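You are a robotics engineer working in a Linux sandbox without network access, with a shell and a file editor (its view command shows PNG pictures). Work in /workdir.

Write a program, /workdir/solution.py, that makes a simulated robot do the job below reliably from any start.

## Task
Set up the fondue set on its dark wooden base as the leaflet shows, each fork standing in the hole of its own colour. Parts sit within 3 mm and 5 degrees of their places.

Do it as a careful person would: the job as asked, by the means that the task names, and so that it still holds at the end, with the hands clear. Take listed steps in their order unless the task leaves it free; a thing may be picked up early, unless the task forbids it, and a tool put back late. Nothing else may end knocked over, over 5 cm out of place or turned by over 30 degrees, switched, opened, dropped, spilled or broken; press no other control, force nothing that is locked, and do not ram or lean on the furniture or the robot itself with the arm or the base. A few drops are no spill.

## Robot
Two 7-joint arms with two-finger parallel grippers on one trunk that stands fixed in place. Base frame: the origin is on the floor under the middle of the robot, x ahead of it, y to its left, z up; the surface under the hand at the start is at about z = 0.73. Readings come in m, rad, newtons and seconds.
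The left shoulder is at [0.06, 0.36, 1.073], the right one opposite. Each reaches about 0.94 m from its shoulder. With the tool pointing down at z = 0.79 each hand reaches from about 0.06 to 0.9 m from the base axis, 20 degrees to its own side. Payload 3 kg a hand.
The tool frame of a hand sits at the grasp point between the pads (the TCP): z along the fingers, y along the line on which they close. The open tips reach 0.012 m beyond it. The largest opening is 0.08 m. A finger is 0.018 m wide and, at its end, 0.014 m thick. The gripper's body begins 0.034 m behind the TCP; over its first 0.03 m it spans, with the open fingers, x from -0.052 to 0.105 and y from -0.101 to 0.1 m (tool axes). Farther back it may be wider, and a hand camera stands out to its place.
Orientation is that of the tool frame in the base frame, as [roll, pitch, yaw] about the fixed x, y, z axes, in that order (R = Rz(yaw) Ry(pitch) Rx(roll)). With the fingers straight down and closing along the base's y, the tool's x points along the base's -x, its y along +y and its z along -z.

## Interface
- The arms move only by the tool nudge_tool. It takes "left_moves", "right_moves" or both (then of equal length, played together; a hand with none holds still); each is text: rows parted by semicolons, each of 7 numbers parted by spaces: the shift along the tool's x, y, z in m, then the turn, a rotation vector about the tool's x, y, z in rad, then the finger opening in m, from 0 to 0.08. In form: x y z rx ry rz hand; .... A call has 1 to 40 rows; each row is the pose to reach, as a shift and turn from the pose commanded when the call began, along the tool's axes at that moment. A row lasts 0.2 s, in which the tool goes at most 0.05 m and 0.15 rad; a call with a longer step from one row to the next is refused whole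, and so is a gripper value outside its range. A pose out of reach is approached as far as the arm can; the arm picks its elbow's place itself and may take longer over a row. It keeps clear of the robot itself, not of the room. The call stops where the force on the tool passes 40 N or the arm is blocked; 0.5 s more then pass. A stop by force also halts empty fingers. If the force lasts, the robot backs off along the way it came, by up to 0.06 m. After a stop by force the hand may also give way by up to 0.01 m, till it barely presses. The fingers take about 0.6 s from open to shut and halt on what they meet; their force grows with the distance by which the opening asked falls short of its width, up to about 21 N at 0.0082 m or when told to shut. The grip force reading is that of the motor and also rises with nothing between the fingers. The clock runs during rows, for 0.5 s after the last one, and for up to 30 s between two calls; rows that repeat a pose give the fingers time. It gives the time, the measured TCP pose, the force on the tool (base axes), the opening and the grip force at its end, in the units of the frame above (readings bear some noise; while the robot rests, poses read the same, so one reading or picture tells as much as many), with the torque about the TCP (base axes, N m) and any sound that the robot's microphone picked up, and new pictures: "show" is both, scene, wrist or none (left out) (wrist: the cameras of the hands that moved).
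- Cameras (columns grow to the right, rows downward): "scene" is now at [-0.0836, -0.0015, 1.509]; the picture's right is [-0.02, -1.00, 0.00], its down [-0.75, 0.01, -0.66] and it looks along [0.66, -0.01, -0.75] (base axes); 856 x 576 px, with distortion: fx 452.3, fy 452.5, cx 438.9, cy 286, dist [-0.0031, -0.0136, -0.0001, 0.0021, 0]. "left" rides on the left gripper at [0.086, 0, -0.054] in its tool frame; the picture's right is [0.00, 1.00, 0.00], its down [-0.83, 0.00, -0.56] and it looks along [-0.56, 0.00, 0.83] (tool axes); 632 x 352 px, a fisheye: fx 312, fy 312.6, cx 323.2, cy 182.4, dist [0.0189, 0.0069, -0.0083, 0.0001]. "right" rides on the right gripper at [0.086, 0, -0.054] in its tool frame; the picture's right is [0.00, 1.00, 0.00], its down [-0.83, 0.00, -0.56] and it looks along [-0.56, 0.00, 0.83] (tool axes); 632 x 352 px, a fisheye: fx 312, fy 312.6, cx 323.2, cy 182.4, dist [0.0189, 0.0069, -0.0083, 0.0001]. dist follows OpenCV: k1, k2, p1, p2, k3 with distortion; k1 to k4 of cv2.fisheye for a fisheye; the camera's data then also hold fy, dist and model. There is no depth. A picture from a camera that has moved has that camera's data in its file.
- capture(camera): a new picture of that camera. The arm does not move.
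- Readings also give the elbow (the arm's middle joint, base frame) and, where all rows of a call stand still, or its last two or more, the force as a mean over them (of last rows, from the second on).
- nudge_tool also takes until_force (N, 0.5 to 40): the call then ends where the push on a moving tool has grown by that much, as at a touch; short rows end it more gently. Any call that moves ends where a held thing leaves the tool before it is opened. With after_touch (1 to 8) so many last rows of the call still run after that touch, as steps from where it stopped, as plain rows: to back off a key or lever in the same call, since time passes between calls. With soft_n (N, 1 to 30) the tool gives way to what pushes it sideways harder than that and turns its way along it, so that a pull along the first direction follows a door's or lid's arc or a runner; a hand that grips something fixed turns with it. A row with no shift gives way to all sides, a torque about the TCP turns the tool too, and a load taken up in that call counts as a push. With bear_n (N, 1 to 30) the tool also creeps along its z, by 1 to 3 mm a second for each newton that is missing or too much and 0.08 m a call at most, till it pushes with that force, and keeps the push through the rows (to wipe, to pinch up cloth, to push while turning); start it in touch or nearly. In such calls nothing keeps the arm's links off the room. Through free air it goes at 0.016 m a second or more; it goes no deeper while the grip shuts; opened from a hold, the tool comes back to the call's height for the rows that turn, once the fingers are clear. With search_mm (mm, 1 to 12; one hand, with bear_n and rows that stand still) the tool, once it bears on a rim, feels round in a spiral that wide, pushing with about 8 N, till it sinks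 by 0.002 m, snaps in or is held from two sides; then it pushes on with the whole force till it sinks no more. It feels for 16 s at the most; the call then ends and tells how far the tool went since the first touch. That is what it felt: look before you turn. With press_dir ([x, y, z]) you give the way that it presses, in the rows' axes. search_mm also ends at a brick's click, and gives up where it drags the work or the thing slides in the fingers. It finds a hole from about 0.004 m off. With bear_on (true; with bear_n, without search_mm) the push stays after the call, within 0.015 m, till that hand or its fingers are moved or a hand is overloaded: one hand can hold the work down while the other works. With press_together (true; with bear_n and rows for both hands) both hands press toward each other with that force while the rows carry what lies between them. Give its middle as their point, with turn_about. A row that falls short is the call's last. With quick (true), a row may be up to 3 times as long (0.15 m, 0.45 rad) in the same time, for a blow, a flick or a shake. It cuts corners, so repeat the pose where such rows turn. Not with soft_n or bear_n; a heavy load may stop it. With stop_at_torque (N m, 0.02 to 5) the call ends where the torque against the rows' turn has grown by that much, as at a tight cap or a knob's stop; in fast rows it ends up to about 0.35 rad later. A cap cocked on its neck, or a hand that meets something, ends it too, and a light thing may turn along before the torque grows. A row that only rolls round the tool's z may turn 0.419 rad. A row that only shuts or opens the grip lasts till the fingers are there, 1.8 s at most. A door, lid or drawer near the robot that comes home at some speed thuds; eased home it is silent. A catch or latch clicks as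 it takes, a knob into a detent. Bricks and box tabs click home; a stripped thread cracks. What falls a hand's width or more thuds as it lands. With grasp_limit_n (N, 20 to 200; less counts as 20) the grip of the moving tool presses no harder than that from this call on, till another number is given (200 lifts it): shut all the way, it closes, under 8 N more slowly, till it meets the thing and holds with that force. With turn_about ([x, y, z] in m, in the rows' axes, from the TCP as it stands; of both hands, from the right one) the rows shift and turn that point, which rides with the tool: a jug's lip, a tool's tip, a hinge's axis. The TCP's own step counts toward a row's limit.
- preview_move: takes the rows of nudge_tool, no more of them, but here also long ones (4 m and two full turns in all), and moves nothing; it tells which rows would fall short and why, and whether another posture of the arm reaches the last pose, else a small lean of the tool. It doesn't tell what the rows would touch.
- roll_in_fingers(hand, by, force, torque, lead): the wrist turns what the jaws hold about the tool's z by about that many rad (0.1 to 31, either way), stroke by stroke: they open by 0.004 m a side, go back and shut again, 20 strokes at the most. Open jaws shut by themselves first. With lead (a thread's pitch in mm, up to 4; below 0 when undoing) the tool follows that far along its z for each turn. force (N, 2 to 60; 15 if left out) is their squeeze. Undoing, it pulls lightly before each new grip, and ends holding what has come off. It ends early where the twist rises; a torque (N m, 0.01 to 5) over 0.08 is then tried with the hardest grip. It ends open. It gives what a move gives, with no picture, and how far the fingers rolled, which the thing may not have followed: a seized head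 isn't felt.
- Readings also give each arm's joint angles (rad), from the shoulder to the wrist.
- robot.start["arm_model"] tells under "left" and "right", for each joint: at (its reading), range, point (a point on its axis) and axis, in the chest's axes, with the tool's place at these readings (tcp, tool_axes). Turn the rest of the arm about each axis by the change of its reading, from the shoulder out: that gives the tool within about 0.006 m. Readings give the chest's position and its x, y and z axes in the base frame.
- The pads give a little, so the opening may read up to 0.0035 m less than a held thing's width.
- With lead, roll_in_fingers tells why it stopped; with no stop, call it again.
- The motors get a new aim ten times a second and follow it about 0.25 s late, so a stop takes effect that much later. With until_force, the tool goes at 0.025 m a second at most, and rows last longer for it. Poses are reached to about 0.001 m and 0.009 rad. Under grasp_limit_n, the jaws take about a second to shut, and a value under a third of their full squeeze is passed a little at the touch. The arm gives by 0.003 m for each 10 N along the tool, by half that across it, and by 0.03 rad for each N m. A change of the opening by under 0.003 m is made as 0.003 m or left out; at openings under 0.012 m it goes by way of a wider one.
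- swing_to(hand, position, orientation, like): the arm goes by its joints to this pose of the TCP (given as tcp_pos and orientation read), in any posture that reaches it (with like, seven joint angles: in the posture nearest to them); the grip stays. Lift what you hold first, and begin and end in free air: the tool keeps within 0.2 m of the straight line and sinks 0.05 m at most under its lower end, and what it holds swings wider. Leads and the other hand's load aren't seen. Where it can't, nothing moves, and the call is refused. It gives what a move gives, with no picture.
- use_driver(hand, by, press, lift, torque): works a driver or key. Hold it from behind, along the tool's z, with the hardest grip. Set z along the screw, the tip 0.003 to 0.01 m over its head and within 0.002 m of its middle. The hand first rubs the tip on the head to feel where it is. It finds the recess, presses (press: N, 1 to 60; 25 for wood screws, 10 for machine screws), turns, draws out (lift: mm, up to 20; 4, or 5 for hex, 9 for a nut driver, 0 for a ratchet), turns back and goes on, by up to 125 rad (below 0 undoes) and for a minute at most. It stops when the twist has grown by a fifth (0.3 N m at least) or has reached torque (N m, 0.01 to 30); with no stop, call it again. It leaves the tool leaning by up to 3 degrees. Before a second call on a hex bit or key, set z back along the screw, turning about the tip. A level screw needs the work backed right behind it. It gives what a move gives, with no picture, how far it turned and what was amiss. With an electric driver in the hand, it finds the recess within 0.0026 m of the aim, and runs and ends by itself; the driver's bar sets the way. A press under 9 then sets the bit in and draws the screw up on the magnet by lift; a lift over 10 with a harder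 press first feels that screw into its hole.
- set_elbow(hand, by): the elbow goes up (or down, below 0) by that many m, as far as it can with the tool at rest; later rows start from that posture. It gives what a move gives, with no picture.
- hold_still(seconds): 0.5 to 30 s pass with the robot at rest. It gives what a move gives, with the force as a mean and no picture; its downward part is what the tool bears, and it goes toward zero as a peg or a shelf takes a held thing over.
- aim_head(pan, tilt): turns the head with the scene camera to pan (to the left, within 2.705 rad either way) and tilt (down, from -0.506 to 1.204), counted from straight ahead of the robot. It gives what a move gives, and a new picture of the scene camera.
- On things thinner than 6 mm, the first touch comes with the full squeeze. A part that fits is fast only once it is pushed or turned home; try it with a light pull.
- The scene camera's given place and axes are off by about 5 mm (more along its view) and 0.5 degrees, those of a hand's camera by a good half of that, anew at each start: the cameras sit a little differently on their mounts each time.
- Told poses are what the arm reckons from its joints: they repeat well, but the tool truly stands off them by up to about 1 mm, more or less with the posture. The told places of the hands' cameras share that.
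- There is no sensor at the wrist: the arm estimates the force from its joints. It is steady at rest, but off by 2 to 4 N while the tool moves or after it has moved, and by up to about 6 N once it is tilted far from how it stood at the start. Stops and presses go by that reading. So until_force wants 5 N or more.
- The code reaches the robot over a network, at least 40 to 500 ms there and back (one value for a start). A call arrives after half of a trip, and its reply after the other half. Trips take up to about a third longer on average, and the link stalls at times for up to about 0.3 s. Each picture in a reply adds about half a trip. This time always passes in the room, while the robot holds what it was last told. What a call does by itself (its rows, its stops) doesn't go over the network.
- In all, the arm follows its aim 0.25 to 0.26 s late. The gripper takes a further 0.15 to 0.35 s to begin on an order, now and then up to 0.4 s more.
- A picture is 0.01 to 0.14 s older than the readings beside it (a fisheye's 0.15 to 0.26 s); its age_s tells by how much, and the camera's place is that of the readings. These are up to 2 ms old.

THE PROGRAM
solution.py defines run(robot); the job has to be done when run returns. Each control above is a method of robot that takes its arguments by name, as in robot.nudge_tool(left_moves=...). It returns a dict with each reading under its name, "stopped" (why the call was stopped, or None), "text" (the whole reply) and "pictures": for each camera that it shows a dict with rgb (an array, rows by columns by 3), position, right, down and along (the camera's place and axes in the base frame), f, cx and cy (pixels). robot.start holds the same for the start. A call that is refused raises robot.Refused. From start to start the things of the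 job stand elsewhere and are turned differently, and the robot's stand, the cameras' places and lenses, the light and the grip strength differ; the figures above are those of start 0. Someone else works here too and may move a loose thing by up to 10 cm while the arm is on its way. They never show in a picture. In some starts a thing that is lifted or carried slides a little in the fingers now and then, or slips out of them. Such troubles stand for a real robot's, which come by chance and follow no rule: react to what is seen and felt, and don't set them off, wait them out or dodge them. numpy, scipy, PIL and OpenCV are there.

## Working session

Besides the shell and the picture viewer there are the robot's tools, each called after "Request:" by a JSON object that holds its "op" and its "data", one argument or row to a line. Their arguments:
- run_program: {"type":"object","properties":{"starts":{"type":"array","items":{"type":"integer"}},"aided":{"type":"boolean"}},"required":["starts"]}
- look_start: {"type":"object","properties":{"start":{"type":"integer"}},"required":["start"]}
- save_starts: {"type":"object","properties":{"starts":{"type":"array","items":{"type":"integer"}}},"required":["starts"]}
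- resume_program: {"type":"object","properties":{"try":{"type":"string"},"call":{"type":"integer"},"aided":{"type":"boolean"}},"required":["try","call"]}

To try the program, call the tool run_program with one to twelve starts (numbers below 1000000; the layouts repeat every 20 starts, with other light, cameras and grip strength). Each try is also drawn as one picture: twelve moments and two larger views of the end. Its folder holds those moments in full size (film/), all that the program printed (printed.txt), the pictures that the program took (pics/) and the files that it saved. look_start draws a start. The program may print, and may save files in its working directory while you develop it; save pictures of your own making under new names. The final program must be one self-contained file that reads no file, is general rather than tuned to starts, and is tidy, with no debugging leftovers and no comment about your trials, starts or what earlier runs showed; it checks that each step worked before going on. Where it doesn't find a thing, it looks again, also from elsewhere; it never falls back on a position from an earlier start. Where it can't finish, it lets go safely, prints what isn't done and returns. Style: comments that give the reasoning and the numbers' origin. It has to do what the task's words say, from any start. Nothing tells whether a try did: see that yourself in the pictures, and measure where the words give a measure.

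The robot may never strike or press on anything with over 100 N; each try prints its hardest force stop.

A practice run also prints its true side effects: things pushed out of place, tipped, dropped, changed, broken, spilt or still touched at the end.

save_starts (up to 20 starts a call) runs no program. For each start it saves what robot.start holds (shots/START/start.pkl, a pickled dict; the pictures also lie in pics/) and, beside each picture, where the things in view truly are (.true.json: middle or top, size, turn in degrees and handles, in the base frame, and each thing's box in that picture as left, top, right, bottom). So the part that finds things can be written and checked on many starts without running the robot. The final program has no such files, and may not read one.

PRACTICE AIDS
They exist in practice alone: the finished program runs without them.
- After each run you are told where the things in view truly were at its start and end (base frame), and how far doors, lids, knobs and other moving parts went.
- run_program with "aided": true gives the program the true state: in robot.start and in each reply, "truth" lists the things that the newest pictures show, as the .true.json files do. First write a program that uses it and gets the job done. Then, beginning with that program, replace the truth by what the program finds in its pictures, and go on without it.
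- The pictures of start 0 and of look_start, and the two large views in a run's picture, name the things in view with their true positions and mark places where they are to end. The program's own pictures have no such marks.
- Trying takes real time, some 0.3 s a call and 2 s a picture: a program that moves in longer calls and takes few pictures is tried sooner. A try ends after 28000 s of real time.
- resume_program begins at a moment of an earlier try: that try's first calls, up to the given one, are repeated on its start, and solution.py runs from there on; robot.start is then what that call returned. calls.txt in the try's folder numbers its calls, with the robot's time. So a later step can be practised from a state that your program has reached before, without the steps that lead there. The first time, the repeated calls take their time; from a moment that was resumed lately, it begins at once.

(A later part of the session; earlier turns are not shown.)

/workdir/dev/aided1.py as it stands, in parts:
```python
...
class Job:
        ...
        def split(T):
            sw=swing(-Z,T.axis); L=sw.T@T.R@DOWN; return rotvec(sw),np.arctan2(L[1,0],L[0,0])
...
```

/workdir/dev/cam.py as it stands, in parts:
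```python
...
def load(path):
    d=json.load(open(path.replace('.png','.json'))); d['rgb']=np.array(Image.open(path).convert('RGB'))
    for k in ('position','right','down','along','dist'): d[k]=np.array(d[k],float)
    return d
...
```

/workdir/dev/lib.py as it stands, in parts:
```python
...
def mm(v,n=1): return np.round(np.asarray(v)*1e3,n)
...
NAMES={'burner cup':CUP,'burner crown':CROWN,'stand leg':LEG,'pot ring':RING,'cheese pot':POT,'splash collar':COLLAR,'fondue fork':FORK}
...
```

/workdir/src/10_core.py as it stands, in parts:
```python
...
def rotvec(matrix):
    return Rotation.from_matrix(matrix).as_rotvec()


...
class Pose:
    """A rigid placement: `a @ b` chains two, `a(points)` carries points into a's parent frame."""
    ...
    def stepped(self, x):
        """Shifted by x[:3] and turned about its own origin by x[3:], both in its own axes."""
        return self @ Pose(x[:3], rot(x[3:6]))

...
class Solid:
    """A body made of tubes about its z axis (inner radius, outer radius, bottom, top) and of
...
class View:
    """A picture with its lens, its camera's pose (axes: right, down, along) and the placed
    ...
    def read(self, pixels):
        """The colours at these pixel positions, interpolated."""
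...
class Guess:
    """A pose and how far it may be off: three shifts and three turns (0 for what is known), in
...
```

```bash
cd /workdir && cut -c1-200 runs/009_start0/printed.txt | head -230
```

```text
SURVEY 
   calib left 0.97 [ 1.2  2.7 -1.4] [-0.0004 -0.0004 -0.0005]
   calib right 0.89 [-1.2 -1.  -4.9] [-0.0001 -0.0008 -0.0009]
   #1 t4 L rows 16 {} -> p [ 419.7  619.6 1119.9] F [-1.2 -0.1 -0.1] w 80.0  
   #2 t10 R rows 24 {} -> p [ 419.7 -620.  1119.9] F [ 1.  -1.9 -0.8] w 80.0  
   #3 capture {'camera': 'scene'}
   #4 t25 R rows 25 {'show': 'wrist'} -> p [ 633.5 -130.9  925.7] F [ 1.9 -1.9 -0.7] w 80.0  
      fit[0] base sup 1.00 view 1.00 p [ 677.5 -100.1  738.7] d [-2.   2.7  9.8] tilt 0.0 yaw 89.9 
ASSIGN_FORKS 
   #5 t29 R rows 15 {'show': 'wrist'} -> p [485.3 118.8 992.2] F [-0.6 -3.  -1.5] w 80.0  
      fit[1] fork sup 0.98 view 0.75 p [525.8  85.3 738.5] d [ 0.   0.1 -0.1] tilt 0.1 yaw 90.0 | vs truth [ 0.6  0.3 -0.5] tilt 0.0 yaw 90.0
      fit[2] fork sup 0.92 view 0.76 p [526.  127.2 738.6] d [ 0.2  0.  -0. ] tilt 0.1 yaw 89.9 | vs truth [ 0.8  0.4 -0.4] tilt 0.0 yaw 90.0
      fit[3] fork sup 0.76 view 0.76 p [526.2 168.8 738.6] d [ 0.3 -0.4 -0. ] tilt 0.3 yaw 90.0 | vs truth [ 0.7 -0.1 -0.4] tilt 0.0 yaw 90.0
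      fit[4] fork sup 0.94 view 0.76 p [525.9 210.7 738.5] d [-0.1 -0.4 -0.1] tilt 0.3 yaw 89.9 | vs truth [ 0.4 -0.3 -0.5] tilt 0.0 yaw 90.0
      fit[5] fork sup 0.90 view 0.77 p [525.9 252.5 738.4] d [-0.1 -0.6 -0.2] tilt 0.3 yaw 89.8 | vs truth [ 0.4 -0.6 -0.6] tilt 0.0 yaw 90.0
      fit[6] fork sup 0.93 view 0.71 p [525.9 294.  738.3] d [-0.2 -1.2 -0.2] tilt 0.4 yaw 89.9 | vs truth [ 0.3 -1.3 -0.7] tilt 0.0 yaw 90.0
   #6 t34 R rows 14 {'show': 'wrist'} -> p [ 624.7 -114.4  935.8] F [-0.9 -1.4 -1.1] w 80.0  
      fit[7] base sup 1.00 view 1.00 p [ 677.7 -100.4  738.9] d [ 0.2 -0.3  0.2] tilt 0.1 yaw 90.0 
FIT_IN cup
APPROACH cup
   plan cup right score 1.00 lean 8 target [ 0. -0. 10.]
   #7 t36 R rows 3 {} -> p [ 624.6 -114.3  935.8] F [-1.1 -1.5 -1. ] w 76.0  
   #8 t40 R rows 16 {'show': 'wrist'} -> p [440.9  88.6 837.9] F [-0.1 -2.7  1.6] w 76.0  
      fit[8] cup sup 0.85 view 1.00 p [452.3  91.  736.3] d [ 6.2  1.9 -2.1] tilt 14.1 yaw 0.8 | vs truth [ 1.   0.4 -0.2] tilt 15.0 yaw -26.0
   plan cup right score 1.00 lean 15 target [ 0. -0. 10.]
   #9 t42 R rows 5 {'show': 'wrist'} -> p [441.   89.2 835. ] F [-0.4 -2.6 -0.1] w 76.0  
      fit[9] cup sup 0.74 view 1.00 p [453.9  90.8 735.6] d [ 1.6 -0.2 -0.7] tilt 15.8 yaw 0.7 | vs truth [ 2.   0.4 -1.1] tilt 15.0 yaw -26.0
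   plan cup right score 1.00 lean 15 target [ 0. -0. 10.]
PICK cup
   #10 t48 R rows 20 {'until_force': 8} -> p [445.8  90.5 765.6] F [-0.9 -2.2  1.3] w 76.0  
   #11 t50 R rows 3 {} -> p [445.7  90.4 765.2] F [-1.3 -2.1  1. ] w 55.9  
   #12 t52 R rows 4 {} -> p [446.3  90.2 792.2] F [-0.6 -2.6 -2.1] w 55.9  
PLACE cup
   #13 t57 R rows 22 {'show': 'wrist'} -> p [ 676.9 -100.2  805.8] F [ 0.7 -3.3 -0.9] w 55.9  
LINE_UP cup
      fit[10] cup sup 0.81 view 0.81 p [ 676.5 -100.9  776.4] d [ 0.5 -0.4  1.1] tilt 1.4 yaw 14.5 | vs truth [ 1.4  0.5 -0.6] tilt 2.0 yaw -11.0
      fit[11] base sup 0.93 view 0.81 p [677.2 -99.9 738.9] d [-0.4  0.5  0. ] tilt 0.1 yaw 89.9 
   #14 t59 R rows 5 {'show': 'wrist'} -> p [677.7 -99.9 794.8] F [ 1.1 -1.8 -1.2] w 55.9  
      fit[12] cup sup 0.87 view 0.81 p [ 677.3 -100.2  765.5] d [ 0.6 -0.3  1.3] tilt 0.4 yaw 14.5 | vs truth [ 1.2 -0.1 -0.5] tilt 1.0 yaw -11.0
      fit[13] base sup 0.91 view 0.78 p [677.1 -99.9 738.6] d [-0.1 -0.  -0.3] tilt 0.1 yaw 90.0 
   #15 t61 R rows 1 {} -> p [ 677.5 -100.   794.4] F [ 1.2 -1.9 -1.2] w 55.9  
   #16 t64 R rows 13 {'until_force': 6} -> p [678.1 -99.9 778.2] F [ 0.7 -1.9  0.5] w 55.9 TOUCH 
   #17 t65 R rows 1 {} -> p [678.  -99.9 778.9] F [ 0.9 -2.1 -0.7] w 55.9  
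LET_GO 
   #18 t67 R rows 3 {} -> p [678.  -99.9 779. ] F [ 0.9 -2.3  0.1] w 75.8  
   #19 t70 R rows 9 {'show': 'wrist'} -> p [678.  -99.7 849.2] F [-0.8 -3.9 -0.6] w 75.8  
      fit[14] base sup 0.98 view 0.86 p [ 677.4 -100.1  738.7] d [ 0.3 -0.2  0. ] tilt 0.1 yaw 90.0 
      fit[15] cup sup 0.84 view 1.00 p [676.8 -99.6 748.3] d [-0.6  0.6 -0.3] tilt 1.5 yaw 15.0 | vs truth [ 1.   0.  -0.7] tilt 0.0 yaw -11.0
   => cup off [ 0.1  0.4 -0.3] tilt 1.6 yaw -75.0 seated True
   => cup off [ 0.1  0.4 -0.3] tilt 1.6 yaw -75.0 seated True
FIT_IN crown
APPROACH crown
   plan crown right score 1.00 lean 8 target [ 0.  0. 40.]
   #20 t72 R rows 3 {} -> p [677.9 -99.7 849. ] F [-0.9 -3.7 -0.8] w 51.9  
   #21 t75 R rows 9 {'show': 'wrist'} -> p [525.1 -72.2 834.9] F [ 0.6 -1.3  1.4] w 51.9  
      fit[16] crown sup 0.98 view 1.00 p [525.3 -70.4 739.3] d [-0.2  0.2  0.3] tilt 0.3 yaw -0.3 | vs truth [ 0.3 -0.3  0.3] tilt 0.0 yaw 90.0
      fit[17] crown sup 0.97 view 1.00 p [525.3 -70.3 739.2] d [-0.   0.1 -0.1] tilt 0.2 yaw 0.0 | vs truth [ 0.3 -0.2  0.2] tilt 0.0 yaw 90.0
   plan crown right score 1.00 lean 8 target [ 0.  0. 40.]
PICK crown
   #22 t81 R rows 25 {'until_force': 8} -> p [526.  -70.3 765.2] F [ 0.2 -5.1 -1.1] w 51.9  
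   #23 t83 R rows 3 {} -> p [526.  -70.2 765.5] F [ 0.3 -4.9 -1.2] w 29.1  
   #24 t84 R rows 3 {} -> p [525.8 -70.2 786.2] F [-0.1 -2.5 -2.9] w 29.1  
PLACE crown
   #25 t87 R rows 9 {'show': 'wrist'} -> p [678.5 -99.3 825. ] F [-0.8 -3.1 -1.8] w 29.1  
LINE_UP crown
      fit[18] crown sup 0.89 view 0.74 p [678.1 -99.1 798.5] d [ 1.   0.3 -0.2] tilt 0.1 yaw 0.1 | vs truth [ 0.  -0.1 -0.5] tilt 0.0 yaw 90.0
      fit[19] base sup 0.92 view 0.67 p [677.2 -99.8 738.6] d [-0.2  0.3 -0.1] tilt 0.1 yaw 89.9 
   #26 t89 R rows 5 {'show': 'wrist'} -> p [677.6 -99.3 815.7] F [ 0.4 -2.6 -1.4] w 29.1  
      fit[20] crown sup 0.85 view 0.74 p [677.  -99.2 789. ] d [ 1.   0.4 -0.2] tilt 0.2 yaw 0.0 | vs truth [-0.1 -0.2 -0. ] tilt 0.0 yaw 90.0
      fit[21] base sup 0.94 view 0.65 p [677.1 -99.8 738.7] d [-0.1  0.   0.2] tilt 0.1 yaw 89.9 
   #27 t91 R rows 3 {'show': 'wrist'} -> p [ 678.  -100.4  815. ] F [-0.4 -2.  -1. ] w 29.1  
      fit[22] crown sup 0.83 view 0.74 p [ 677.3 -100.7  788.8] d [ 1.1  0.3 -0.1] tilt 0.2 yaw -0.1 | vs truth [ 0.4 -0.6 -0.2] tilt 1.0 yaw 90.0
      fit[23] base sup 0.92 view 0.64 p [ 677.2 -100.1  739.4] d [ 0.1 -0.3  0.7] tilt 0.1 yaw 90.0 
   #28 t93 R rows 3 {'show': 'wrist'} -> p [ 677.9 -100.4  815. ] F [-0.5 -2.  -1.1] w 29.1  
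      fit[24] crown sup 0.82 view 0.74 p [ 677.2 -100.7  788.8] d [ 1.   0.3 -0. ] tilt 0.1 yaw 0.1 | vs truth [ 0.2 -0.7 -0.2] tilt 1.0 yaw 90.0
      fit[25] base sup 0.91 view 0.64 p [ 677.2 -100.5  738.8] d [-0.  -0.4 -0.6] tilt 0.0 yaw 90.0 
   #29 t94 R rows 1 {} -> p [677.8 -99.5 816.2] F [-0.6 -2.3 -1.8] w 29.1  
   #30 t97 R rows 10 {'until_force': 6} -> p [678.1 -99.5 804. ] F [ 0.  -2.5  1.3] w 29.1  
   #31 t98 R rows 1 {} -> p [678.1 -99.5 804. ] F [ 0.  -2.5  1.4] w 29.1  
LET_GO 
   #32 t100 R rows 3 {} -> p [678.1 -99.4 802.4] F [ 0.4 -2.6 -2.1] w 52.1  
   #33 t103 R rows 10 {'show': 'wrist'} -> p [677.3 -99.3 872.2] F [-0.9 -2.5 -0.8] w 52.1  
      fit[26] base sup 0.98 view 0.74 p [ 677.4 -100.4  738.6] d [ 0.1  0.  -0.2] tilt 0.0 yaw 90.0 
      fit[27] crown sup 0.96 view 1.00 p [677.7 -99.7 778. ] d [ 0.4  0.7 -0.6] tilt 0.6 yaw -0.0 | vs truth [-0.4 -0.8 -0. ] tilt 0.0 yaw 90.0
      fit[28] crown sup 0.95 view 1.00 p [677.7 -99.7 778. ] d [-0.  0.  0.] tilt 0.5 yaw 0.2 | vs truth [-0.4 -0.8 -0. ] tilt 0.0 yaw 90.0
   => crown off [ 0.7 -0.3 -0.6] tilt 0.5 yaw -89.8 seated True
   => crown off [ 0.7 -0.3 -0.6] tilt 0.5 yaw -89.8 seated True
FIT_IN leg
APPROACH leg
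   plan leg right score 1.00 lean 8 target [ 51. -29.  12.]
   #34 t106 R rows 3 {} -> p [677.3 -99.3 872.1] F [-0.9 -2.8 -0.8] w 30.0  
   #35 t108 R rows 9 {'show': 'wrist'} -> p [ 515.1 -150.5  880.1] F [-0.7 -3.8  1.2] w 30.0  
      fit[29] leg sup 0.92 view 1.00 p [ 515.7 -149.8  741.6] d [0.3 0.6 0. ] tilt 0.4 yaw 90.0 | vs truth [ 0.4  0.1 -0.9] tilt 0.0 yaw 90.0
   plan leg right score 1.00 lean 8 target [ 51. -29.  12.]
PICK leg
   #36 t113 R rows 18 {'until_force': 8} -> p [ 516.5 -149.4  810.9] F [ 0.9 -2.1  0.5] w 30.0  
   #37 t115 R rows 3 {} -> p [ 516.3 -149.4  810.8] F [ 1.1 -2.1  0.6] w 14.8  
   #38 t117 R rows 3 {} -> p [ 515.9 -149.4  833.7] F [ 0.9 -3.2 -3.3] w 14.8  
PLACE leg
   #39 t120 R rows 14 {'show': 'wrist'} -> p [708.6 -49.2 842.9] F [ 1.4 -4.2 -0.1] w 14.8  
LINE_UP leg
      fit[30] leg sup 0.80 view 1.00 p [707.2 -49.5 774.2] d [ 0.8 -0.1  0.5] tilt 0.6 yaw 82.8 | vs truth [-0.2 -0.6 -0.3] tilt 1.0 yaw 83.0
      fit[31] base sup 1.00 view 0.74 p [677.1 -99.9 738.7] d [-0.3  0.5  0. ] tilt 0.0 yaw 90.0 
   #40 t123 R rows 5 {'show': 'wrist'} -> p [708.8 -48.  831.6] F [ 2.  -3.7  1. ] w 14.8  
      fit[32] leg sup 0.75 view 1.00 p [706.8 -48.5 762.6] d [ 0.7 -0.1  0.6] tilt 0.2 yaw 82.8 | vs truth [-0.3 -0.7 -0.9] tilt 1.0 yaw 83.0
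      fit[33] base sup 0.97 view 0.70 p [ 677.4 -100.2  738.5] d [ 0.4 -0.2 -0.1] tilt 0.0 yaw 90.0 
   #41 t124 R rows 3 {'show': 'wrist'} -> p [708.8 -48.1 831.6] F [ 1.8 -3.9  1. ] w 14.8  
      fit[34] leg sup 0.75 view 1.00 p [707.  -48.5 762.6] d [ 0.9 -0.1  0.5] tilt 0.2 yaw 82.8 | vs truth [-0.1 -0.6 -0.9] tilt 1.0 yaw 83.0
      fit[35] base sup 0.97 view 0.71 p [ 677.3 -100.1  738.5] d [-0.1  0.1 -0.1] tilt 0.0 yaw 90.0 
   #42 t126 R rows 3 {'show': 'wrist'} -> p [708.7 -49.1 831.2] F [ 1.6 -3.6  1.1] w 14.8  
      fit[36] leg sup 0.72 view 1.00 p [706.9 -50.  762.6] d [ 0.8 -0.1  0.6] tilt 0.3 yaw 82.8 | vs truth [-0.2 -0.8  0.1] tilt 1.0 yaw 83.0
      fit[37] base sup 0.95 view 0.72 p [ 677.4 -100.1  738.8] d [0.1 0.  0.3] tilt 0.0 yaw 90.0 
   #43 t128 R rows 3 {'show': 'wrist'} -> p [709.  -47.9 831.6] F [ 1.8 -3.7  0.7] w 14.8  
      fit[38] leg sup 0.75 view 1.00 p [706.1 -48.4 762.9] d [ 0.6 -0.2  0.4] tilt 0.7 yaw 82.7 | vs truth [-0.4 -0.5 -0.6] tilt 2.0 yaw 83.0
      fit[39] base sup 0.96 view 0.71 p [ 677.3 -100.3  738.6] d [-0.2 -0.2 -0.2] tilt 0.0 yaw 90.0 
   #44 t130 R rows 3 {'show': 'wrist'} -> p [709.  -48.9 830.9] F [ 1.5 -4.4  1.4] w 14.8  
   #45 t133 R rows 10 {'until_force': 6} -> p [709.1 -48.2 818.7] F [ 0.2 -5.2  2.1] w 14.8 TOUCH 
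   #46 t134 R rows 1 {} -> p [709.1 -48.4 819.3] F [ 0.3 -5.2  0.9] w 14.8  
LET_GO 
   #47 t136 R rows 3 {} -> p [709.2 -48.4 819.4] F [ 0.3 -5.2  1.7] w 29.8  
   #48 t139 R rows 9 {'show': 'wrist'} -> p [708.4 -48.7 889.9] F [ 2.3 -1.9 -1.4] w 29.8  
      fit[40] base sup 0.97 view 0.72 p [ 677.4 -100.3  738.6] d [0.1 0.1 0. ] tilt 0.0 yaw 90.0 
      fit[41] leg sup 0.92 view 1.00 p [707.3 -49.6 750.5] d [ 0.4 -0.4 -0.1] tilt 0.7 yaw 82.5 | vs truth [-0.2 -0.7 -0. ] tilt 0.0 yaw 83.0
   => leg off [-0.5  0.2 -0.1] tilt 0.8 yaw -7.5 seated True
   => leg off [-0.5  0.2 -0.1] tilt 0.8 yaw -7.5 seated True
FIT_IN leg
APPROACH leg
   plan leg right score 1.00 lean 8 target [-51. -29.  12.]
   #49 t142 R rows 12 {'show': 'wrist'} -> p [ 516.5 -194.8  880.4] F [ 2.4 -2.3 -1.2] w 29.8  
      fit[42] leg sup 0.93 view 1.00 p [ 516.1 -194.7  741.8] d [0.7 0.6 0.1] tilt 0.3 yaw 90.0 | vs truth [ 0.9  0.3 -0.7] tilt 0.0 yaw 90.0
   plan leg right score 1.00 lean 8 target [-51. -29.  12.]
PICK leg
   #50 t147 R rows 18 {'until_force': 8} -> p [ 516.3 -194.5  811. ] F [ 0.6 -4.3 -0.7] w 29.8  
   #51 t149 R rows 3 {} -> p [ 516.3 -194.5  811.1] F [ 0.6 -4.2 -0.5] w 14.8  
   #52 t151 R rows 3 {} -> p [ 515.8 -194.6  832.9] F [-0.2 -3.5 -3.1] w 14.8  
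PLACE leg
   #53 t154 R rows 11 {'show': 'wrist'} -> p [ 707.2 -150.9  844.1] F [-0.9 -2.8 -3.3] w 14.8  
LINE_UP leg
      fit[43] leg sup 0.81 view 1.00 p [ 706.5 -151.   775. ] d [ 0.5 -0.2  0.1] tilt 0.3 yaw 75.6 | vs truth [ 0.2 -0.1 -0.5] tilt 0.0 yaw 76.0
      fit[44] base sup 0.92 view 0.82 p [ 677.6 -100.2  738.7] d [0.2 0.1 0.1] tilt 0.0 yaw 90.0 
   #54 t156 R rows 5 {'show': 'wrist'} -> p [ 708.8 -150.8  832.1] F [ 0.  -2.4 -1.2] w 14.8  
      fit[45] leg sup 0.77 view 1.00 p [ 708.  -151.1  762.9] d [ 0.6 -0.1  0.2] tilt 0.2 yaw 75.1 | vs truth [ 0.8 -0.2 -0.6] tilt 0.0 yaw 75.0
      fit[46] base sup 0.91 view 0.73 p [ 677.4 -100.4  738.6] d [-0.2 -0.2 -0.1] tilt 0.1 yaw 90.0 
   #55 t158 R rows 3 {'show': 'wrist'} -> p [ 707.6 -150.7  831.6] F [ 0.7 -2.2 -1.1] w 14.8  
      fit[47] leg sup 0.77 view 1.00 p [ 706.5 -151.1  762.7] d [ 0.4 -0.2  0.3] tilt 0.0 yaw 75.1 | vs truth [ 0.5 -0.1 -0.8] tilt 0.0 yaw 75.0
      fit[48] base sup 0.90 view 0.73 p [ 677.2 -100.3  738.6] d [-0.2  0.1 -0. ] tilt 0.1 yaw 89.9 
   #56 t160 R rows 3 {'show': 'wrist'} -> p [ 707.6 -150.8  831.5] F [ 0.9 -2.3 -1.1] w 14.8  
      fit[49] leg sup 0.77 view 1.00 p [ 706.6 -151.   762.4] d [ 0.5 -0.2  0.1] tilt 0.1 yaw 75.1 | vs truth [ 0.7 -0.  -1.1] tilt 0.0 yaw 75.0
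      fit[50] base sup 0.91 view 0.73 p [ 677.2 -100.2  738.7] d [-0.   0.1  0.2] tilt 0.1 yaw 90.0 
   #57 t161 R rows 1 {} -> p [ 707.6 -150.8  831.5] F [ 0.7 -2.4 -1.1] w 14.8  
   #58 t164 R rows 10 {'until_force': 6} -> p [ 707.7 -150.9  818.8] F [ 0.7 -2.2  1.9] w 14.8  
   #59 t165 R rows 1 {} -> p [ 707.7 -150.9  818.8] F [ 1.4 -2.   0.2] w 14.8  
LET_GO 
   #60 t167 R rows 3 {} -> p [ 707.7 -150.8  818.8] F [ 1.3 -2.4 -0.1] w 29.8  
   #61 t170 R rows 10 {'show': 'wrist'} -> p [ 707.9 -150.9  888.8] F [ 0.3 -2.5  0.1] w 29.8  
      fit[51] base sup 1.00 view 0.81 p [ 677.3 -100.4  738.6] d [ 0.2 -0.1 -0.1] tilt 0.1 yaw 90.0 
      fit[52] leg sup 0.95 view 1.00 p [ 706.5 -152.   750.8] d [-0.3 -0.6  0.1] tilt 0.4 yaw 75.0 | vs truth [ 0.2 -1.   0.3] tilt 0.0 yaw 76.0
   => leg off [-0.6  0.6  0.1] tilt 0.4 yaw -15.0 seated True
   => leg off [-0.6  0.6  0.1] tilt 0.4 yaw -15.0 seated True
FIT_IN leg
APPROACH leg
   plan leg right score 1.00 lean 8 target [ 0. 59. 12.]
   #62 t173 R rows 11 {'show': 'wrist'} -> p [ 516.3 -241.   880.4] F [ 1.2 -2.2 -1.5] w 29.8  
      fit[53] leg sup 0.92 view 1.00 p [ 515.5 -240.3  741.7] d [0.2 0.  0.1] tilt 0.4 yaw 90.0 | vs truth [ 0.2 -0.3 -0.8] tilt 0.0 yaw 90.0
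   plan leg right score 1.00 lean 8 target [ 0. 59. 12.]
PICK leg
   #63 t178 R rows 18 {'until_force': 8} -> p [ 515.9 -240.5  811.4] F [-0.9 -2.4 -0.4] w 29.8  
   #64 t180 R rows 3 {} -> p [ 515.9 -240.6  811.5] F [-0.9 -2.  -0.3] w 14.8  
   #65 t182 R rows 3 {} -> p [ 515.  -240.9  834.4] F [-1.  -2.7 -2.2] w 14.8  
PLACE leg
   #66 t185 R rows 10 {'show': 'wrist'} -> p [ 620.  -100.7  843.1] F [-1.5 -3.7 -0.5] w 14.8  
LINE_UP leg
      fit[54] leg sup 0.72 view 1.00 p [ 620.1 -100.4  773.6] d [1.6 0.1 0.3] tilt 0.3 yaw 97.2 | vs truth [ 0.8 -0.5 -0.9] tilt 0.0 yaw 97.0
      fit[55] base sup 1.00 view 0.75 p [ 677.5 -100.2  738.9] d [0.2 0.1 0.3] tilt 0.1 yaw 90.0 
   #67 t187 R rows 5 {'show': 'wrist'} -> p [ 619.2 -100.2  832.9] F [ 0.1 -2.6 -1.1] w 14.8  
      fit[56] leg sup 0.59 view 1.00 p [619.6 -99.4 763.4] d [2.  0.4 0.1] tilt 0.5 yaw 97.2 | vs truth [ 1.2  0.5 -1.1] tilt 0.0 yaw 97.0
      fit[57] base sup 0.99 view 0.71 p [ 677.4 -100.1  739.1] d [-0.1  0.2  0.3] tilt 0.0 yaw 90.0 
   #68 t189 R rows 3 {'show': 'wrist'} -> p [618.4 -99.9 832.7] F [ 0.6 -3.1 -1.1] w 14.8  
      fit[58] leg sup 0.56 view 1.00 p [ 616.9 -100.2  762.8] d [ 1.1 -0.2 -0. ] tilt 1.2 yaw 97.2 | vs truth [ 0.6  0.4 -0.7] tilt 1.0 yaw 97.0
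      fit[59] base sup 0.98 view 0.67 p [ 677.4 -100.   738.8] d [ 0.1  0.1 -0.3] tilt 0.0 yaw 90.0 
   #69 t190 R rows 3 {'show': 'wrist'} -> p [ 618.9 -100.7  832.7] F [ 0.2 -3.3 -1.3] w 14.8  
      fit[60] leg sup 0.62 view 1.00 p [ 619.  -100.   763.3] d [1.8 0.3 0.1] tilt 0.5 yaw 97.2 | vs truth [ 0.7 -0.3 -1.2] tilt 0.0 yaw 97.0
      fit[61] base sup 0.99 view 0.70 p [ 677.3 -100.1  738.9] d [-0.1 -0.2  0. ] tilt 0.1 yaw 90.0 
   #70 t192 R rows 3 {'show': 'wrist'} -> p [ 618.1 -100.5  832.8] F [ 0.9 -4.  -1. ] w 14.8  
      fit[62] leg sup 0.57 view 1.00 p [ 618.2 -100.3  763.1] d [1.7 0.2 0. ] tilt 0.4 yaw 97.2 | vs truth [ 0.9 -0.1 -0.4] tilt 0.0 yaw 97.0
      fit[63] base sup 0.98 view 0.69 p [ 677.4 -100.1  739.2] d [0.1 0.  0.3] tilt 0.1 yaw 90.0 
   #71 t194 R rows 1 {} -> p [ 619.3 -100.5  832. ] F [ 0.7 -3.4 -0.5] w 14.8  
   #72 t197 R rows 10 {'until_force': 6} -> p [ 619.3 -100.3  819.3] F [ 0.  -3.5  3.3] w 14.8  
   #73 t198 R rows 1 {} -> p [ 619.3 -100.3  819.3] F [ 1.  -3.4  1.3] w 14.8  
LET_GO 
   #74 t199 R rows 3 {} -> p [ 619.3 -100.3  819.3] F [ 0.8 -3.4  1. ] w 29.8  
   #75 t202 R rows 9 {'show': 'wrist'} -> p [ 618.7 -100.6  889.4] F [-1.7 -3.6 -2. ] w 29.8  
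      fit[64] base sup 1.00 view 0.69 p [ 677.5 -100.   738.9] d [ 0.1  0.1 -0.3] tilt 0.1 yaw 90.0 
      fit[65] leg sup 0.84 view 1.00 p [ 618.3 -100.4  750.6] d [-0.2 -0.5 -0.2] tilt 0.5 yaw 97.5 | vs truth [-0.1 -0.4  0.1] tilt 0.0 yaw 98.0
   => leg off [-0.5  0.5 -0.2] tilt 0.5 yaw 7.5 seated True
   => leg off [-0.5  0.5 -0.2] tilt 0.5 yaw 7.5 seated True
FIT_IN ring
APPROACH ring
   plan ring right score 0.72 lean 0 target [-0.  0. 90.]
   #76 t204 R rows 3 {} -> p [ 618.6 -100.6  889.2] F [-1.7 -3.7 -2. ] w 43.9  
   #77 t209 R rows 17 {'show': 'wrist'} -> p [ 756.4 -420.9  821.9] F [ 1.1 -2.5  0.6] w 43.9  
      fit[66] ring sup 0.82 view 0.93 p [ 694.7 -431.1  746.1] d [-1.4 -1.3  1.1] tilt 0.3 yaw -29.6 | vs truth [-0.3 -1.1 -0.4] tilt 0.0 yaw 90.0
      fit[67] ring sup 0.87 view 0.93 p [ 694.7 -431.1  746.1] d [-0.  0. -0.] tilt 0.3 yaw -30.1 | vs truth [-0.3 -1.1 -0.4] tilt 0.0 yaw 90.0
   plan ring right score 1.00 lean 0 target [-0.  0. 90.]
PICK ring
   #78 t215 R rows 25 {'until_force': 8} -> p [ 754.9 -431.3  755.1] F [ 0.4 -2.4  0.8] w 43.9  
   #79 t217 R rows 3 {} -> p [ 754.9 -431.2  755.2] F [ 1.  -2.2  0.7] w 24.5  
   #80 t219 R rows 3 {} -> p [ 754.6 -431.6  778.8] F [ 0.1 -2.1 -3.6] w 24.5  
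PLACE ring
   #81 t224 R rows 20 {'show': 'wrist'} -> p [647.1 -47.3 861. ] F [ 1.5 -3.3 -3. ] w 24.5  
LINE_UP ring
      fit[68] ring sup 0.74 view 0.73 p [676.6 -98.  852. ] d [0.4 1.6 0.3] tilt 0.1 yaw 90.6 | vs truth [ 0.6  0.  -0.5] tilt 0.0 yaw -149.0
      fit[69] base sup 0.96 view 0.50 p [ 677.7 -100.2  738.7] d [ 0.2 -0.2 -0.2] tilt 0.1 yaw 89.9 
   #82 t226 R rows 5 {'show': 'wrist'} -> p [648.7 -48.8 849.4] F [ 2.2 -3.5 -3.6] w 24.5  
      fit[70] ring sup 0.69 view 0.73 p [ 677.5 -100.   840.5] d [0.4 1.6 0.3] tilt 0.2 yaw 90.1 | vs truth [ 0.6  0.  -1. ] tilt 0.0 yaw -150.0
      fit[71] base sup 0.95 view 0.49 p [ 677.3 -100.   738.7] d [-0.3  0.2  0. ] tilt 0.1 yaw 90.0 
   #83 t228 R rows 3 {'show': 'wrist'} -> p [648.6 -48.8 849.8] F [ 2.3 -3.6 -3.5] w 24.5  
      fit[72] ring sup 0.70 view 0.73 p [677.5 -99.9 841.2] d [0.3 1.6 0.4] tilt 0.2 yaw 90.2 | vs truth [ 0.4  0.1 -0.3] tilt 0.0 yaw -150.0
      fit[73] base sup 0.95 view 0.49 p [677.3 -99.9 738.9] d [0.  0.1 0.2] tilt 0.1 yaw 90.0 
   #84 t229 R rows 1 {} -> p [648.4 -48.6 849.1] F [ 1.8 -2.9 -2.9] w 24.5  
   #85 t232 R rows 10 {'until_force': 6} -> p [648.5 -48.6 836.8] F [ 1.8 -2.7  0. ] w 24.5  
   #86 t233 R rows 1 {} -> p [648.5 -48.6 836.8] F [ 1.8 -2.7  0.4] w 24.5  
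LET_GO 
   #87 t235 R rows 3 {} -> p [648.3 -48.8 836.9] F [ 1.3 -2.6 -0.9] w 43.5  
   #88 t238 R rows 10 {'show': 'wrist'} -> p [648.1 -49.2 906.3] F [-0.1 -3.3 -2.4] w 43.5  
      fit[74] base sup 1.00 view 0.76 p [ 677.6 -100.2  738.8] d [ 0.2 -0.3 -0.1] tilt 0.1 yaw 90.0 
      fit[75] ring sup 0.62 view 0.96 p [677.6 -99.8 828.2] d [ 0.1  0.4 -0.6] tilt 0.4 yaw 90.0 | vs truth [ 0.5 -0.8 -0.3] tilt 0.0 yaw -150.0
      fit[76] ring sup 0.66 view 0.96 p [677.6 -99.7 828.1] d [ 0.   0.1 -0.1] tilt 0.3 yaw 90.3 | vs truth [ 0.6 -0.7 -0.4] tilt 0.0 yaw -150.0
   => ring off [ 0.5 -0.1 -0.7] tilt 0.3 yaw 0.3 seated True
   => ring off [ 0.5 -0.1 -0.7] tilt 0.3 yaw 0.3 seated True
```

View /workdir/runs/009_start0/film.png

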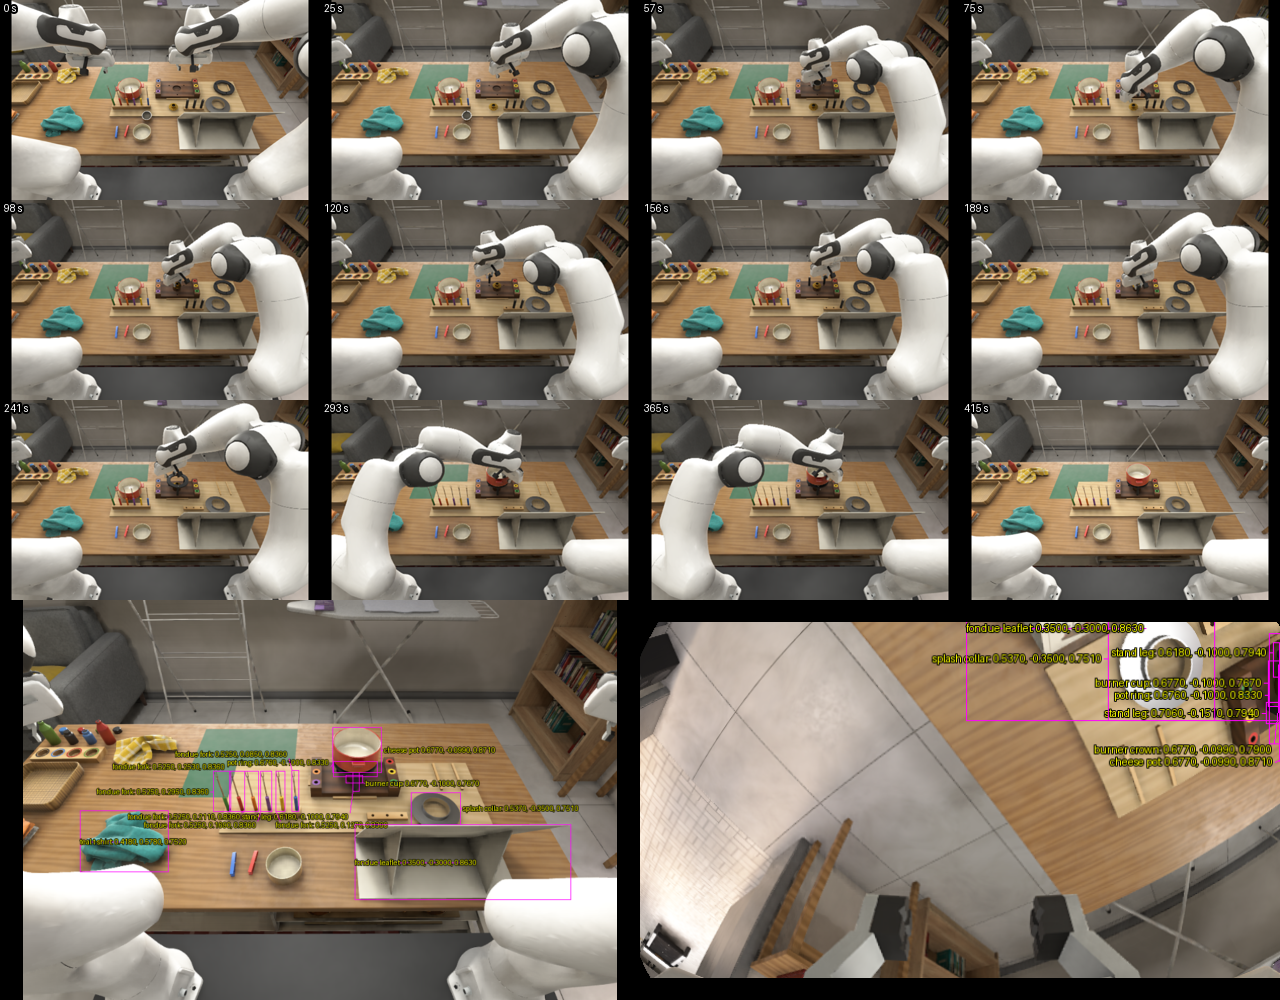

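```bash
cd /workdir && cat >> dev/lib.py <<'EOF'
def calls_of(run):
    out=[];f=open(glob.glob(f'/workdir/runs/{run}*/calls.pkl')[0],'rb')
    while True:
        try: out.append(pickle.load(f))
        except EOFError: return out
def fits_of(run):
    out=[];f=open(glob.glob(f'/workdir/runs/{run}*/fits.pkl')[0],'rb')
    while True:
        try: out.append(pickle.load(f))
        except EOFError: return out
def pose_of(r,s): return Pose(r[s+'_tcp_pos'],Rotation.from_euler('xyz',r[s+'_orientation']).as_matrix())
def view_of(C,f):
    r=C[f['call']][2]; cam=Pose(*f['cam']); pic=min((p for k,p in r['pictures'].items()),key=lambda p:np.linalg.norm(p['position']-cam.p)); v=View(pic); v.pose=cam
    v.screens=[(Pose(p,R),Solid(t,b)) for p,R,t,b in f['screens']]; return v
KINDS={k.name:k for k in NAMES.values()}
def outline_of(f): return base_marks if f['name']=='base' else KINDS[f['name']].outline
def guess_of(f): return Guess(Pose(*f['guess']),f['sigma'],Pose(*f['frame']))
EOF
cat > dev/t_dead.py <<'EOF'
exec(open('/workdir/dev/lib.py').read())
C=calls_of(sys.argv[1]); aim={s:pose_of(C[0][2],s) for s in('left','right')}; last=dict(aim)
print(C[5][2]['right_orientation'],C[5][2]['right_joint angles'],C[5][2]['right_tcp_pos'])
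for i,(n,k,r) in enumerate(C[:int(sys.argv[2])]):
    for s in aim:
        if s+'_moves' in k:
            x=np.array(k[s+'_moves'].split(';')[-1].split(),float); old=aim[s]; aim[s]=aim[s].stepped(x); m=pose_of(r,s)
            if r['stopped']: aim[s]=m
            print(i,s[0],'cmd',mm(aim[s].p-old.p),mm(rotvec(aim[s].R@old.R.T),0),'moved',mm(m.p-last[s].p),mm(rotvec(m.R@last[s].R.T),0),'meas-aim',mm(m.p-aim[s].p),mm(rotvec(m.R@aim[s].R.T),0),'STOP' if r['stopped'] else ''); last[s]=m
EOF
python dev/t_dead.py 009 75 | cut -c1-190
```

```text
[3.141, -0.005, -2.091] [0.684, 0.36, 0.178, 1.796, -0.077, 1.0, -0.157] [0.4853, 0.1188, 0.9922]
1 l cmd [-90.5 300.8  77.7] [  1.   1. 598.] moved [-91.6 300.5  77.8] [ -1.  -2. 596.] meas-aim [-1.1 -0.3  0.1] [-0. -3. -2.] 
2 r cmd [-128.6 -487.2   90.6] [   0.    1. -600.] moved [-129.1 -487.2   91. ] [   2.    3. -599.] meas-aim [-0.5 -0.   0.4] [2. 1. 1.] 
4 r cmd [ 213.2  489.4 -193.9] [  -3.   -1. 1124.] moved [ 213.8  489.1 -194.2] [  -4.   -5. 1121.] meas-aim [ 0.  -0.3  0. ] [ 1. -2. -2.] 
5 r cmd [-148.3  249.4   67. ] [  0.   4. 526.] moved [-148.2  249.7   66.5] [ -3.   7. 530.] meas-aim [ 0.1 -0.  -0.4] [-2.  1.  2.] 
6 r cmd [ 139.9 -233.2  -56.6] [   4.   -1. -790.] moved [ 139.4 -233.2  -56.4] [   4.   -3. -794.] meas-aim [-0.3 -0.1 -0.2] [-2.  0. -2.] 
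7 r cmd [0. 0. 0.] [0. 0. 0.] moved [-0.1  0.1  0. ] [0. 0. 0.] meas-aim [-0.4  0.  -0.2] [-2.  0. -2.] 
8 r cmd [-183.8  203.4  -97.3] [-54.  29. 145.] moved [-183.7  202.9  -97.9] [-55.  27. 151.] meas-aim [-0.4 -0.5 -0.8] [-2. -3.  4.] 
9 r cmd [-0.4  0.7 -3.1] [  47.  -15. -264.] moved [ 0.1  0.6 -2.9] [  45.  -13. -266.] meas-aim [ 0.2 -0.6 -0.6] [-4.  0.  2.] 
10 r cmd [  5.4   1.2 -70.4] [-13. -33.  -2.] moved [  4.8   1.3 -69.4] [ -9. -36.  -2.] meas-aim [-0.4 -0.5  0.4] [-0. -2.  1.] 
11 r cmd [0. 0. 0.] [0. 0. 0.] moved [-0.1 -0.1 -0.4] [-0.  0.  2.] meas-aim [-0.5 -0.6 -0. ] [-0. -2.  3.] 
12 r cmd [ 0.1 -0.  27. ] [0. 0. 0.] moved [ 0.6 -0.2 27. ] [0. 0. 0.] meas-aim [ 0.1 -0.8 -0. ] [-0. -2.  3.] 
13 r cmd [ 230.8 -191.1   13.8] [-54. 271. 248.] moved [ 230.6 -190.4   13.6] [-56. 274. 240.] meas-aim [-0.2 -0.2 -0.2] [-2. -0. -4.] 
14 r cmd [  0.8   0.4 -11.5] [23.  3.  0.] moved [  0.8   0.3 -11. ] [20.  0.  0.] meas-aim [-0.2 -0.2  0.2] [-5. -2. -4.] 
15 r cmd [ 0.   0.2 -0.9] [-1.  7.  0.] moved [-0.2 -0.1 -0.4] [1. 9. 1.] meas-aim [-0.4 -0.6  0.7] [-4. -0. -3.] 
16 r cmd [  0.2  -0.5 -15.5] [-4. -0. -3.] moved [  0.6   0.1 -16.2] [0. 0. 0.] meas-aim [0. 0. 0.] [0. 0. 0.] STOP
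17 r cmd [-0.  0.  1.] [0. 0. 0.] moved [-0.1  0.   0.7] [0. 0. 0.] meas-aim [-0.1 -0.  -0.3] [0. 0. 0.] 
18 r cmd [0. 0. 0.] [0. 0. 0.] moved [0.  0.  0.1] [0. 0. 0.] meas-aim [-0.1 -0.  -0.2] [0. 0. 0.] 
19 r cmd [ 0.  0. 70.] [0. 0. 0.] moved [ 0.   0.2 70.2] [0. 0. 0.] meas-aim [-0.1  0.2  0. ] [0. 0. 0.] 
20 r cmd [0. 0. 0.] [0. 0. 0.] moved [-0.1  0.  -0.2] [0. 0. 0.] meas-aim [-0.2  0.2 -0.2] [0. 0. 0.] 
21 r cmd [-152.5   28.3  -14.4] [  72. -131.  391.] moved [-152.8   27.5  -14.1] [  78. -135.  392.] meas-aim [-0.5 -0.6  0.1] [ 7. -3.  2.] 
22 r cmd [  0.7   1.7 -70. ] [ -28.   10. -129.] moved [  0.9   1.9 -69.7] [ -28.   10. -131.] meas-aim [-0.3 -0.4  0.5] [ 6. -5. -1.] 
23 r cmd [0. 0. 0.] [0. 0. 0.] moved [0.  0.1 0.3] [0. 0. 0.] meas-aim [-0.3 -0.3  0.8] [ 6. -5. -1.] 
24 r cmd [ 0.1  0.1 21. ] [0. 0. 0.] moved [-0.2  0.  20.7] [0. 0. 0.] meas-aim [-0.6 -0.5  0.5] [ 6. -5. -1.] 
25 r cmd [152.4 -29.5  39.2] [ 1. -4. -1.] moved [152.7 -29.1  38.8] [-1. -1.  0.] meas-aim [-0.2 -0.1  0. ] [ 5. -2.  0.] 
26 r cmd [-0.8 -0.7 -9.9] [-2.  2. -3.] moved [-0.9  0.  -9.3] [0. 0. 0.] meas-aim [-0.3  0.6  0.7] [ 7. -3.  3.] 
27 r cmd [ 0.2 -0.5 -0.2] [-4.  4. -2.] moved [ 0.4 -1.1 -0.7] [-7. 10. -0.] meas-aim [-0.1 -0.   0.2] [3. 2. 4.] 
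28 r cmd [-0.2  0.6  0.6] [ 3. -1.  0.] moved [-0.1  0.   0. ] [0. 0. 0.] meas-aim [-0.1 -0.6 -0.4] [0. 4. 4.] 
29 r cmd [-0.1  0.2  0. ] [ 2. -2. -1.] moved [-0.1  0.9  1.2] [ 8. -7.  1.] meas-aim [-0.1  0.1  0.8] [ 7. -2.  6.] 
30 r cmd [ -0.   -0.1 -14. ] [0. 0. 0.] moved [  0.3   0.  -12.2] [-1. -3.  0.] meas-aim [0.2 0.2 2.6] [ 6. -5.  6.] 
31 r cmd [0. 0. 1.] [0. 0. 0.] moved [0. 0. 0.] [0. 0. 0.] meas-aim [0.2 0.2 1.6] [ 6. -5.  6.] 
32 r cmd [0. 0. 0.] [0. 0. 0.] moved [ 0.   0.1 -1.6] [0. 8. 0.] meas-aim [ 0.2  0.3 -0. ] [6. 3. 6.] 
33 r cmd [-0.2  0.5 70. ] [0. 0. 0.] moved [-0.8  0.1 69.8] [-1.  1. -2.] meas-aim [-0.3 -0.1 -0.2] [6. 4. 4.] 
34 r cmd [0. 0. 0.] [0. 0. 0.] moved [ 0.   0.  -0.1] [-0.  0.  2.] meas-aim [-0.3 -0.1 -0.3] [6. 4. 6.] 
35 r cmd [-162.3  -50.     8.1] [  3. -10.   2.] moved [-162.2  -51.2    8. ] [  1. -13.  -1.] meas-aim [-0.2 -1.3 -0.4] [4. 1. 3.] 
36 r cmd [  1.1   0.3 -69.5] [ 4. -4.  2.] moved [  1.4   1.1 -69.2] [-1. -7.  2.] meas-aim [ 0.  -0.5 -0.2] [-1. -3.  3.] 
37 r cmd [0. 0. 0.] [0. 0. 0.] moved [-0.2  0.  -0.1] [ 1.  1. -0.] meas-aim [-0.2 -0.5 -0.3] [ 0. -2.  3.] 
38 r cmd [ 0.1  0.  23. ] [0. 0. 0.] moved [-0.4  0.  22.9] [0. 0. 0.] meas-aim [-0.6 -0.5 -0.4] [ 0. -2.  3.] 
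39 r cmd [192.4 100.    8.6] [  -3.    7. -131.] moved [192.7 100.2   9.2] [  -2.   11. -127.] meas-aim [-0.3 -0.3  0.2] [1. 1. 7.] 
40 r cmd [  0.    0.8 -11.6] [-3. 10. -0.] moved [  0.2   1.2 -11.3] [ 1.  9. -2.] meas-aim [-0.2  0.1  0.5] [5. 0. 5.] 
41 r cmd [ 0.2 -0.3 -0. ] [-4.  2. -0.] moved [ 0.  -0.1  0. ] [0. 0. 0.] meas-aim [-0.4  0.3  0.5] [ 8. -2.  5.] 
42 r cmd [ 0.  -0.3 -0.2] [-4.  3. -0.] moved [-0.1 -1.  -0.4] [-11.   1.   1.] meas-aim [-0.5 -0.4  0.3] [ 1. -4.  7.] 
43 r cmd [0.2 0.7 0.1] [ 5.  3. -0.] moved [0.3 1.2 0.4] [11.  7. -1.] meas-aim [-0.4  0.1  0.5] [7. 1. 6.] 
44 r cmd [-0.1 -0.7 -0.3] [ -2. -12.   0.] moved [ 0.  -1.  -0.7] [ -6. -14.  -0.] meas-aim [-0.2 -0.2  0.2] [ 3. -1.  6.] 
45 r cmd [ -0.1   0.5 -12. ] [ 3. -1.  6.] moved [  0.1   0.7 -12.2] [0. 0. 0.] meas-aim [0. 0. 0.] [0. 0. 0.] STOP
46 r cmd [-0. -0.  1.] [0. 0. 0.] moved [ 0.  -0.2  0.6] [0. 0. 0.] meas-aim [ 0.  -0.2 -0.4] [0. 0. 0.] 
47 r cmd [0. 0. 0.] [0. 0. 0.] moved [0.1 0.  0.1] [0. 0. 0.] meas-aim [ 0.1 -0.2 -0.3] [0. 0. 0.] 
48 r cmd [-0. -0. 70.] [0. 0. 0.] moved [-0.8 -0.3 70.5] [0. 0. 0.] meas-aim [-0.7 -0.5  0.2] [0. 0. 0.] 
49 r cmd [-192.4 -146.5   -9.2] [ 10.  -4. 129.] moved [-191.9 -146.1   -9.5] [  9.  -0. 126.] meas-aim [-0.2 -0.1 -0.1] [-2.  3. -3.] 
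50 r cmd [  0.    0.4 -69.9] [ 2. -8.  3.] moved [ -0.2   0.3 -69.4] [-1. -9. -0.] meas-aim [-0.4 -0.2  0.4] [-4.  2. -6.] 
51 r cmd [0. 0. 0.] [0. 0. 0.] moved [0.  0.  0.1] [0. 0. 0.] meas-aim [-0.4 -0.2  0.5] [-4.  2. -6.] 
52 r cmd [-0.  -0.1 23. ] [0. 0. 0.] moved [-0.5 -0.1 21.8] [0. 0. 0.] meas-aim [-0.9 -0.2 -0.7] [-4.  2. -6.] 
53 r cmd [191.5  44.4  10.5] [   1.    7. -262.] moved [191.4  43.7  11.2] [   2.    6. -253.] meas-aim [-1.  -0.9 -0. ] [-3.  1.  3.] 
54 r cmd [  1.   -0.1 -12.3] [-2.  5.  0.] moved [  1.6   0.1 -12. ] [-0.  1. -8.] meas-aim [-0.3 -0.7  0.2] [-1. -3. -5.] 
55 r cmd [-0.9 -0.1 -0.3] [-2.  3.  0.] moved [-1.2  0.1 -0.5] [0. 0. 0.] meas-aim [-0.6 -0.4  0. ] [ 1. -5. -5.] 
56 r cmd [ 0.1 -0.2  0. ] [-2. -1.  0.] moved [ 0.  -0.1 -0.1] [0. 0. 0.] meas-aim [-0.7 -0.4 -0.1] [ 3. -5. -5.] 
57 r cmd [-0.1 -0.2  0.4] [-2. -2.  0.] moved [0. 0. 0.] [0. 0. 0.] meas-aim [-0.6 -0.2 -0.5] [ 5. -3. -5.] 
58 r cmd [ -0.   -0.1 -14.4] [0. 0. 0.] moved [  0.1  -0.1 -12.7] [0. 0. 0.] meas-aim [-0.4 -0.2  1.2] [ 5. -3. -5.] 
59 r cmd [0. 0. 1.] [0. 0. 0.] moved [0. 0. 0.] [ 0. -1. -0.] meas-aim [-0.4 -0.2  0.2] [ 5. -4. -5.] 
60 r cmd [0. 0. 0.] [0. 0. 0.] moved [0.  0.1 0. ] [-9.  2. -1.] meas-aim [-0.4 -0.1  0.2] [-4. -2. -6.] 
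61 r cmd [ 0.2 -0.3 70. ] [0. 0. 0.] moved [ 0.2 -0.1 70. ] [0. 0. 0.] meas-aim [-0.4  0.1  0.2] [-4. -2. -6.] 
62 r cmd [-191.3  -90.    -7.9] [   8.   -1. -129.] moved [-191.6  -90.1   -8.4] [  12.   -3. -120.] meas-aim [-0.7 -0.  -0.3] [-1. -4.  2.] 
63 r cmd [ -0.7   0.7 -69.6] [-4. -5. -7.] moved [ -0.4   0.5 -69. ] [-0.  0. -9.] meas-aim [-0.4 -0.2  0.3] [4. 1. 1.] 
64 r cmd [0. 0. 0.] [0. 0. 0.] moved [ 0.  -0.1  0.1] [-5.  1. -1.] meas-aim [-0.4 -0.3  0.4] [-2.  1. -0.] 
65 r cmd [-0. -0. 23.] [0. 0. 0.] moved [-0.9 -0.3 22.9] [0. 0. 0.] meas-aim [-1.2 -0.5  0.3] [-2.  1. -0.] 
66 r cmd [104.1 140.4   9.3] [ -0.   6. 131.] moved [105.  140.2   8.7] [  1.   3. 124.] meas-aim [-0.4 -0.7 -0.3] [-1. -1. -8.] 
67 r cmd [ -1.2   0.4 -10.7] [-3.  5.  0.] moved [ -0.8   0.5 -10.2] [0. 0. 0.] meas-aim [ 0.  -0.7  0.2] [ 2. -6. -8.] 
68 r cmd [-0.6 -0.4 -0.2] [-4.  9. -0.] moved [-0.8  0.3 -0.2] [-10.  13.   2.] meas-aim [-0.1  0.   0.2] [-4. -1. -6.] 
69 r cmd [ 0.4 -0.6 -0. ] [ 12. -16.  -0.] moved [ 0.5 -0.8  0. ] [ 15. -13.  -0.] meas-aim [ 0.  -0.2  0.3] [-1.  2. -6.] 
70 r cmd [-0.3  0.5 -0.4] [-8.  6. -0.] moved [-0.8  0.2  0.1] [-10.   0.   0.] meas-aim [-0.5 -0.5  0.8] [-3. -4. -6.] 
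71 r cmd [0.6 0.  0.1] [ 2.  5. -0.] moved [ 1.2  0.  -0.8] [ 0. 10. -1.] meas-aim [ 0.1 -0.5 -0.1] [-5.  0. -7.] 
72 r cmd [  0.    0.1 -14.2] [0. 0. 0.] moved [  0.    0.2 -12.7] [-0.  0.  2.] meas-aim [ 0.1 -0.4  1.4] [-5.  0. -5.] 
73 r cmd [ 0. -0.  1.] [0. 0. 0.] moved [0. 0. 0.] [0. 0. 0.] meas-aim [ 0.1 -0.4  0.4] [-5.  0. -5.] 
74 r cmd [0. 0. 0.] [0. 0. 0.] moved [0. 0. 0.] [0. 0. 0.] meas-aim [ 0.1 -0.4  0.4] [-5.  0. -5.] 
```

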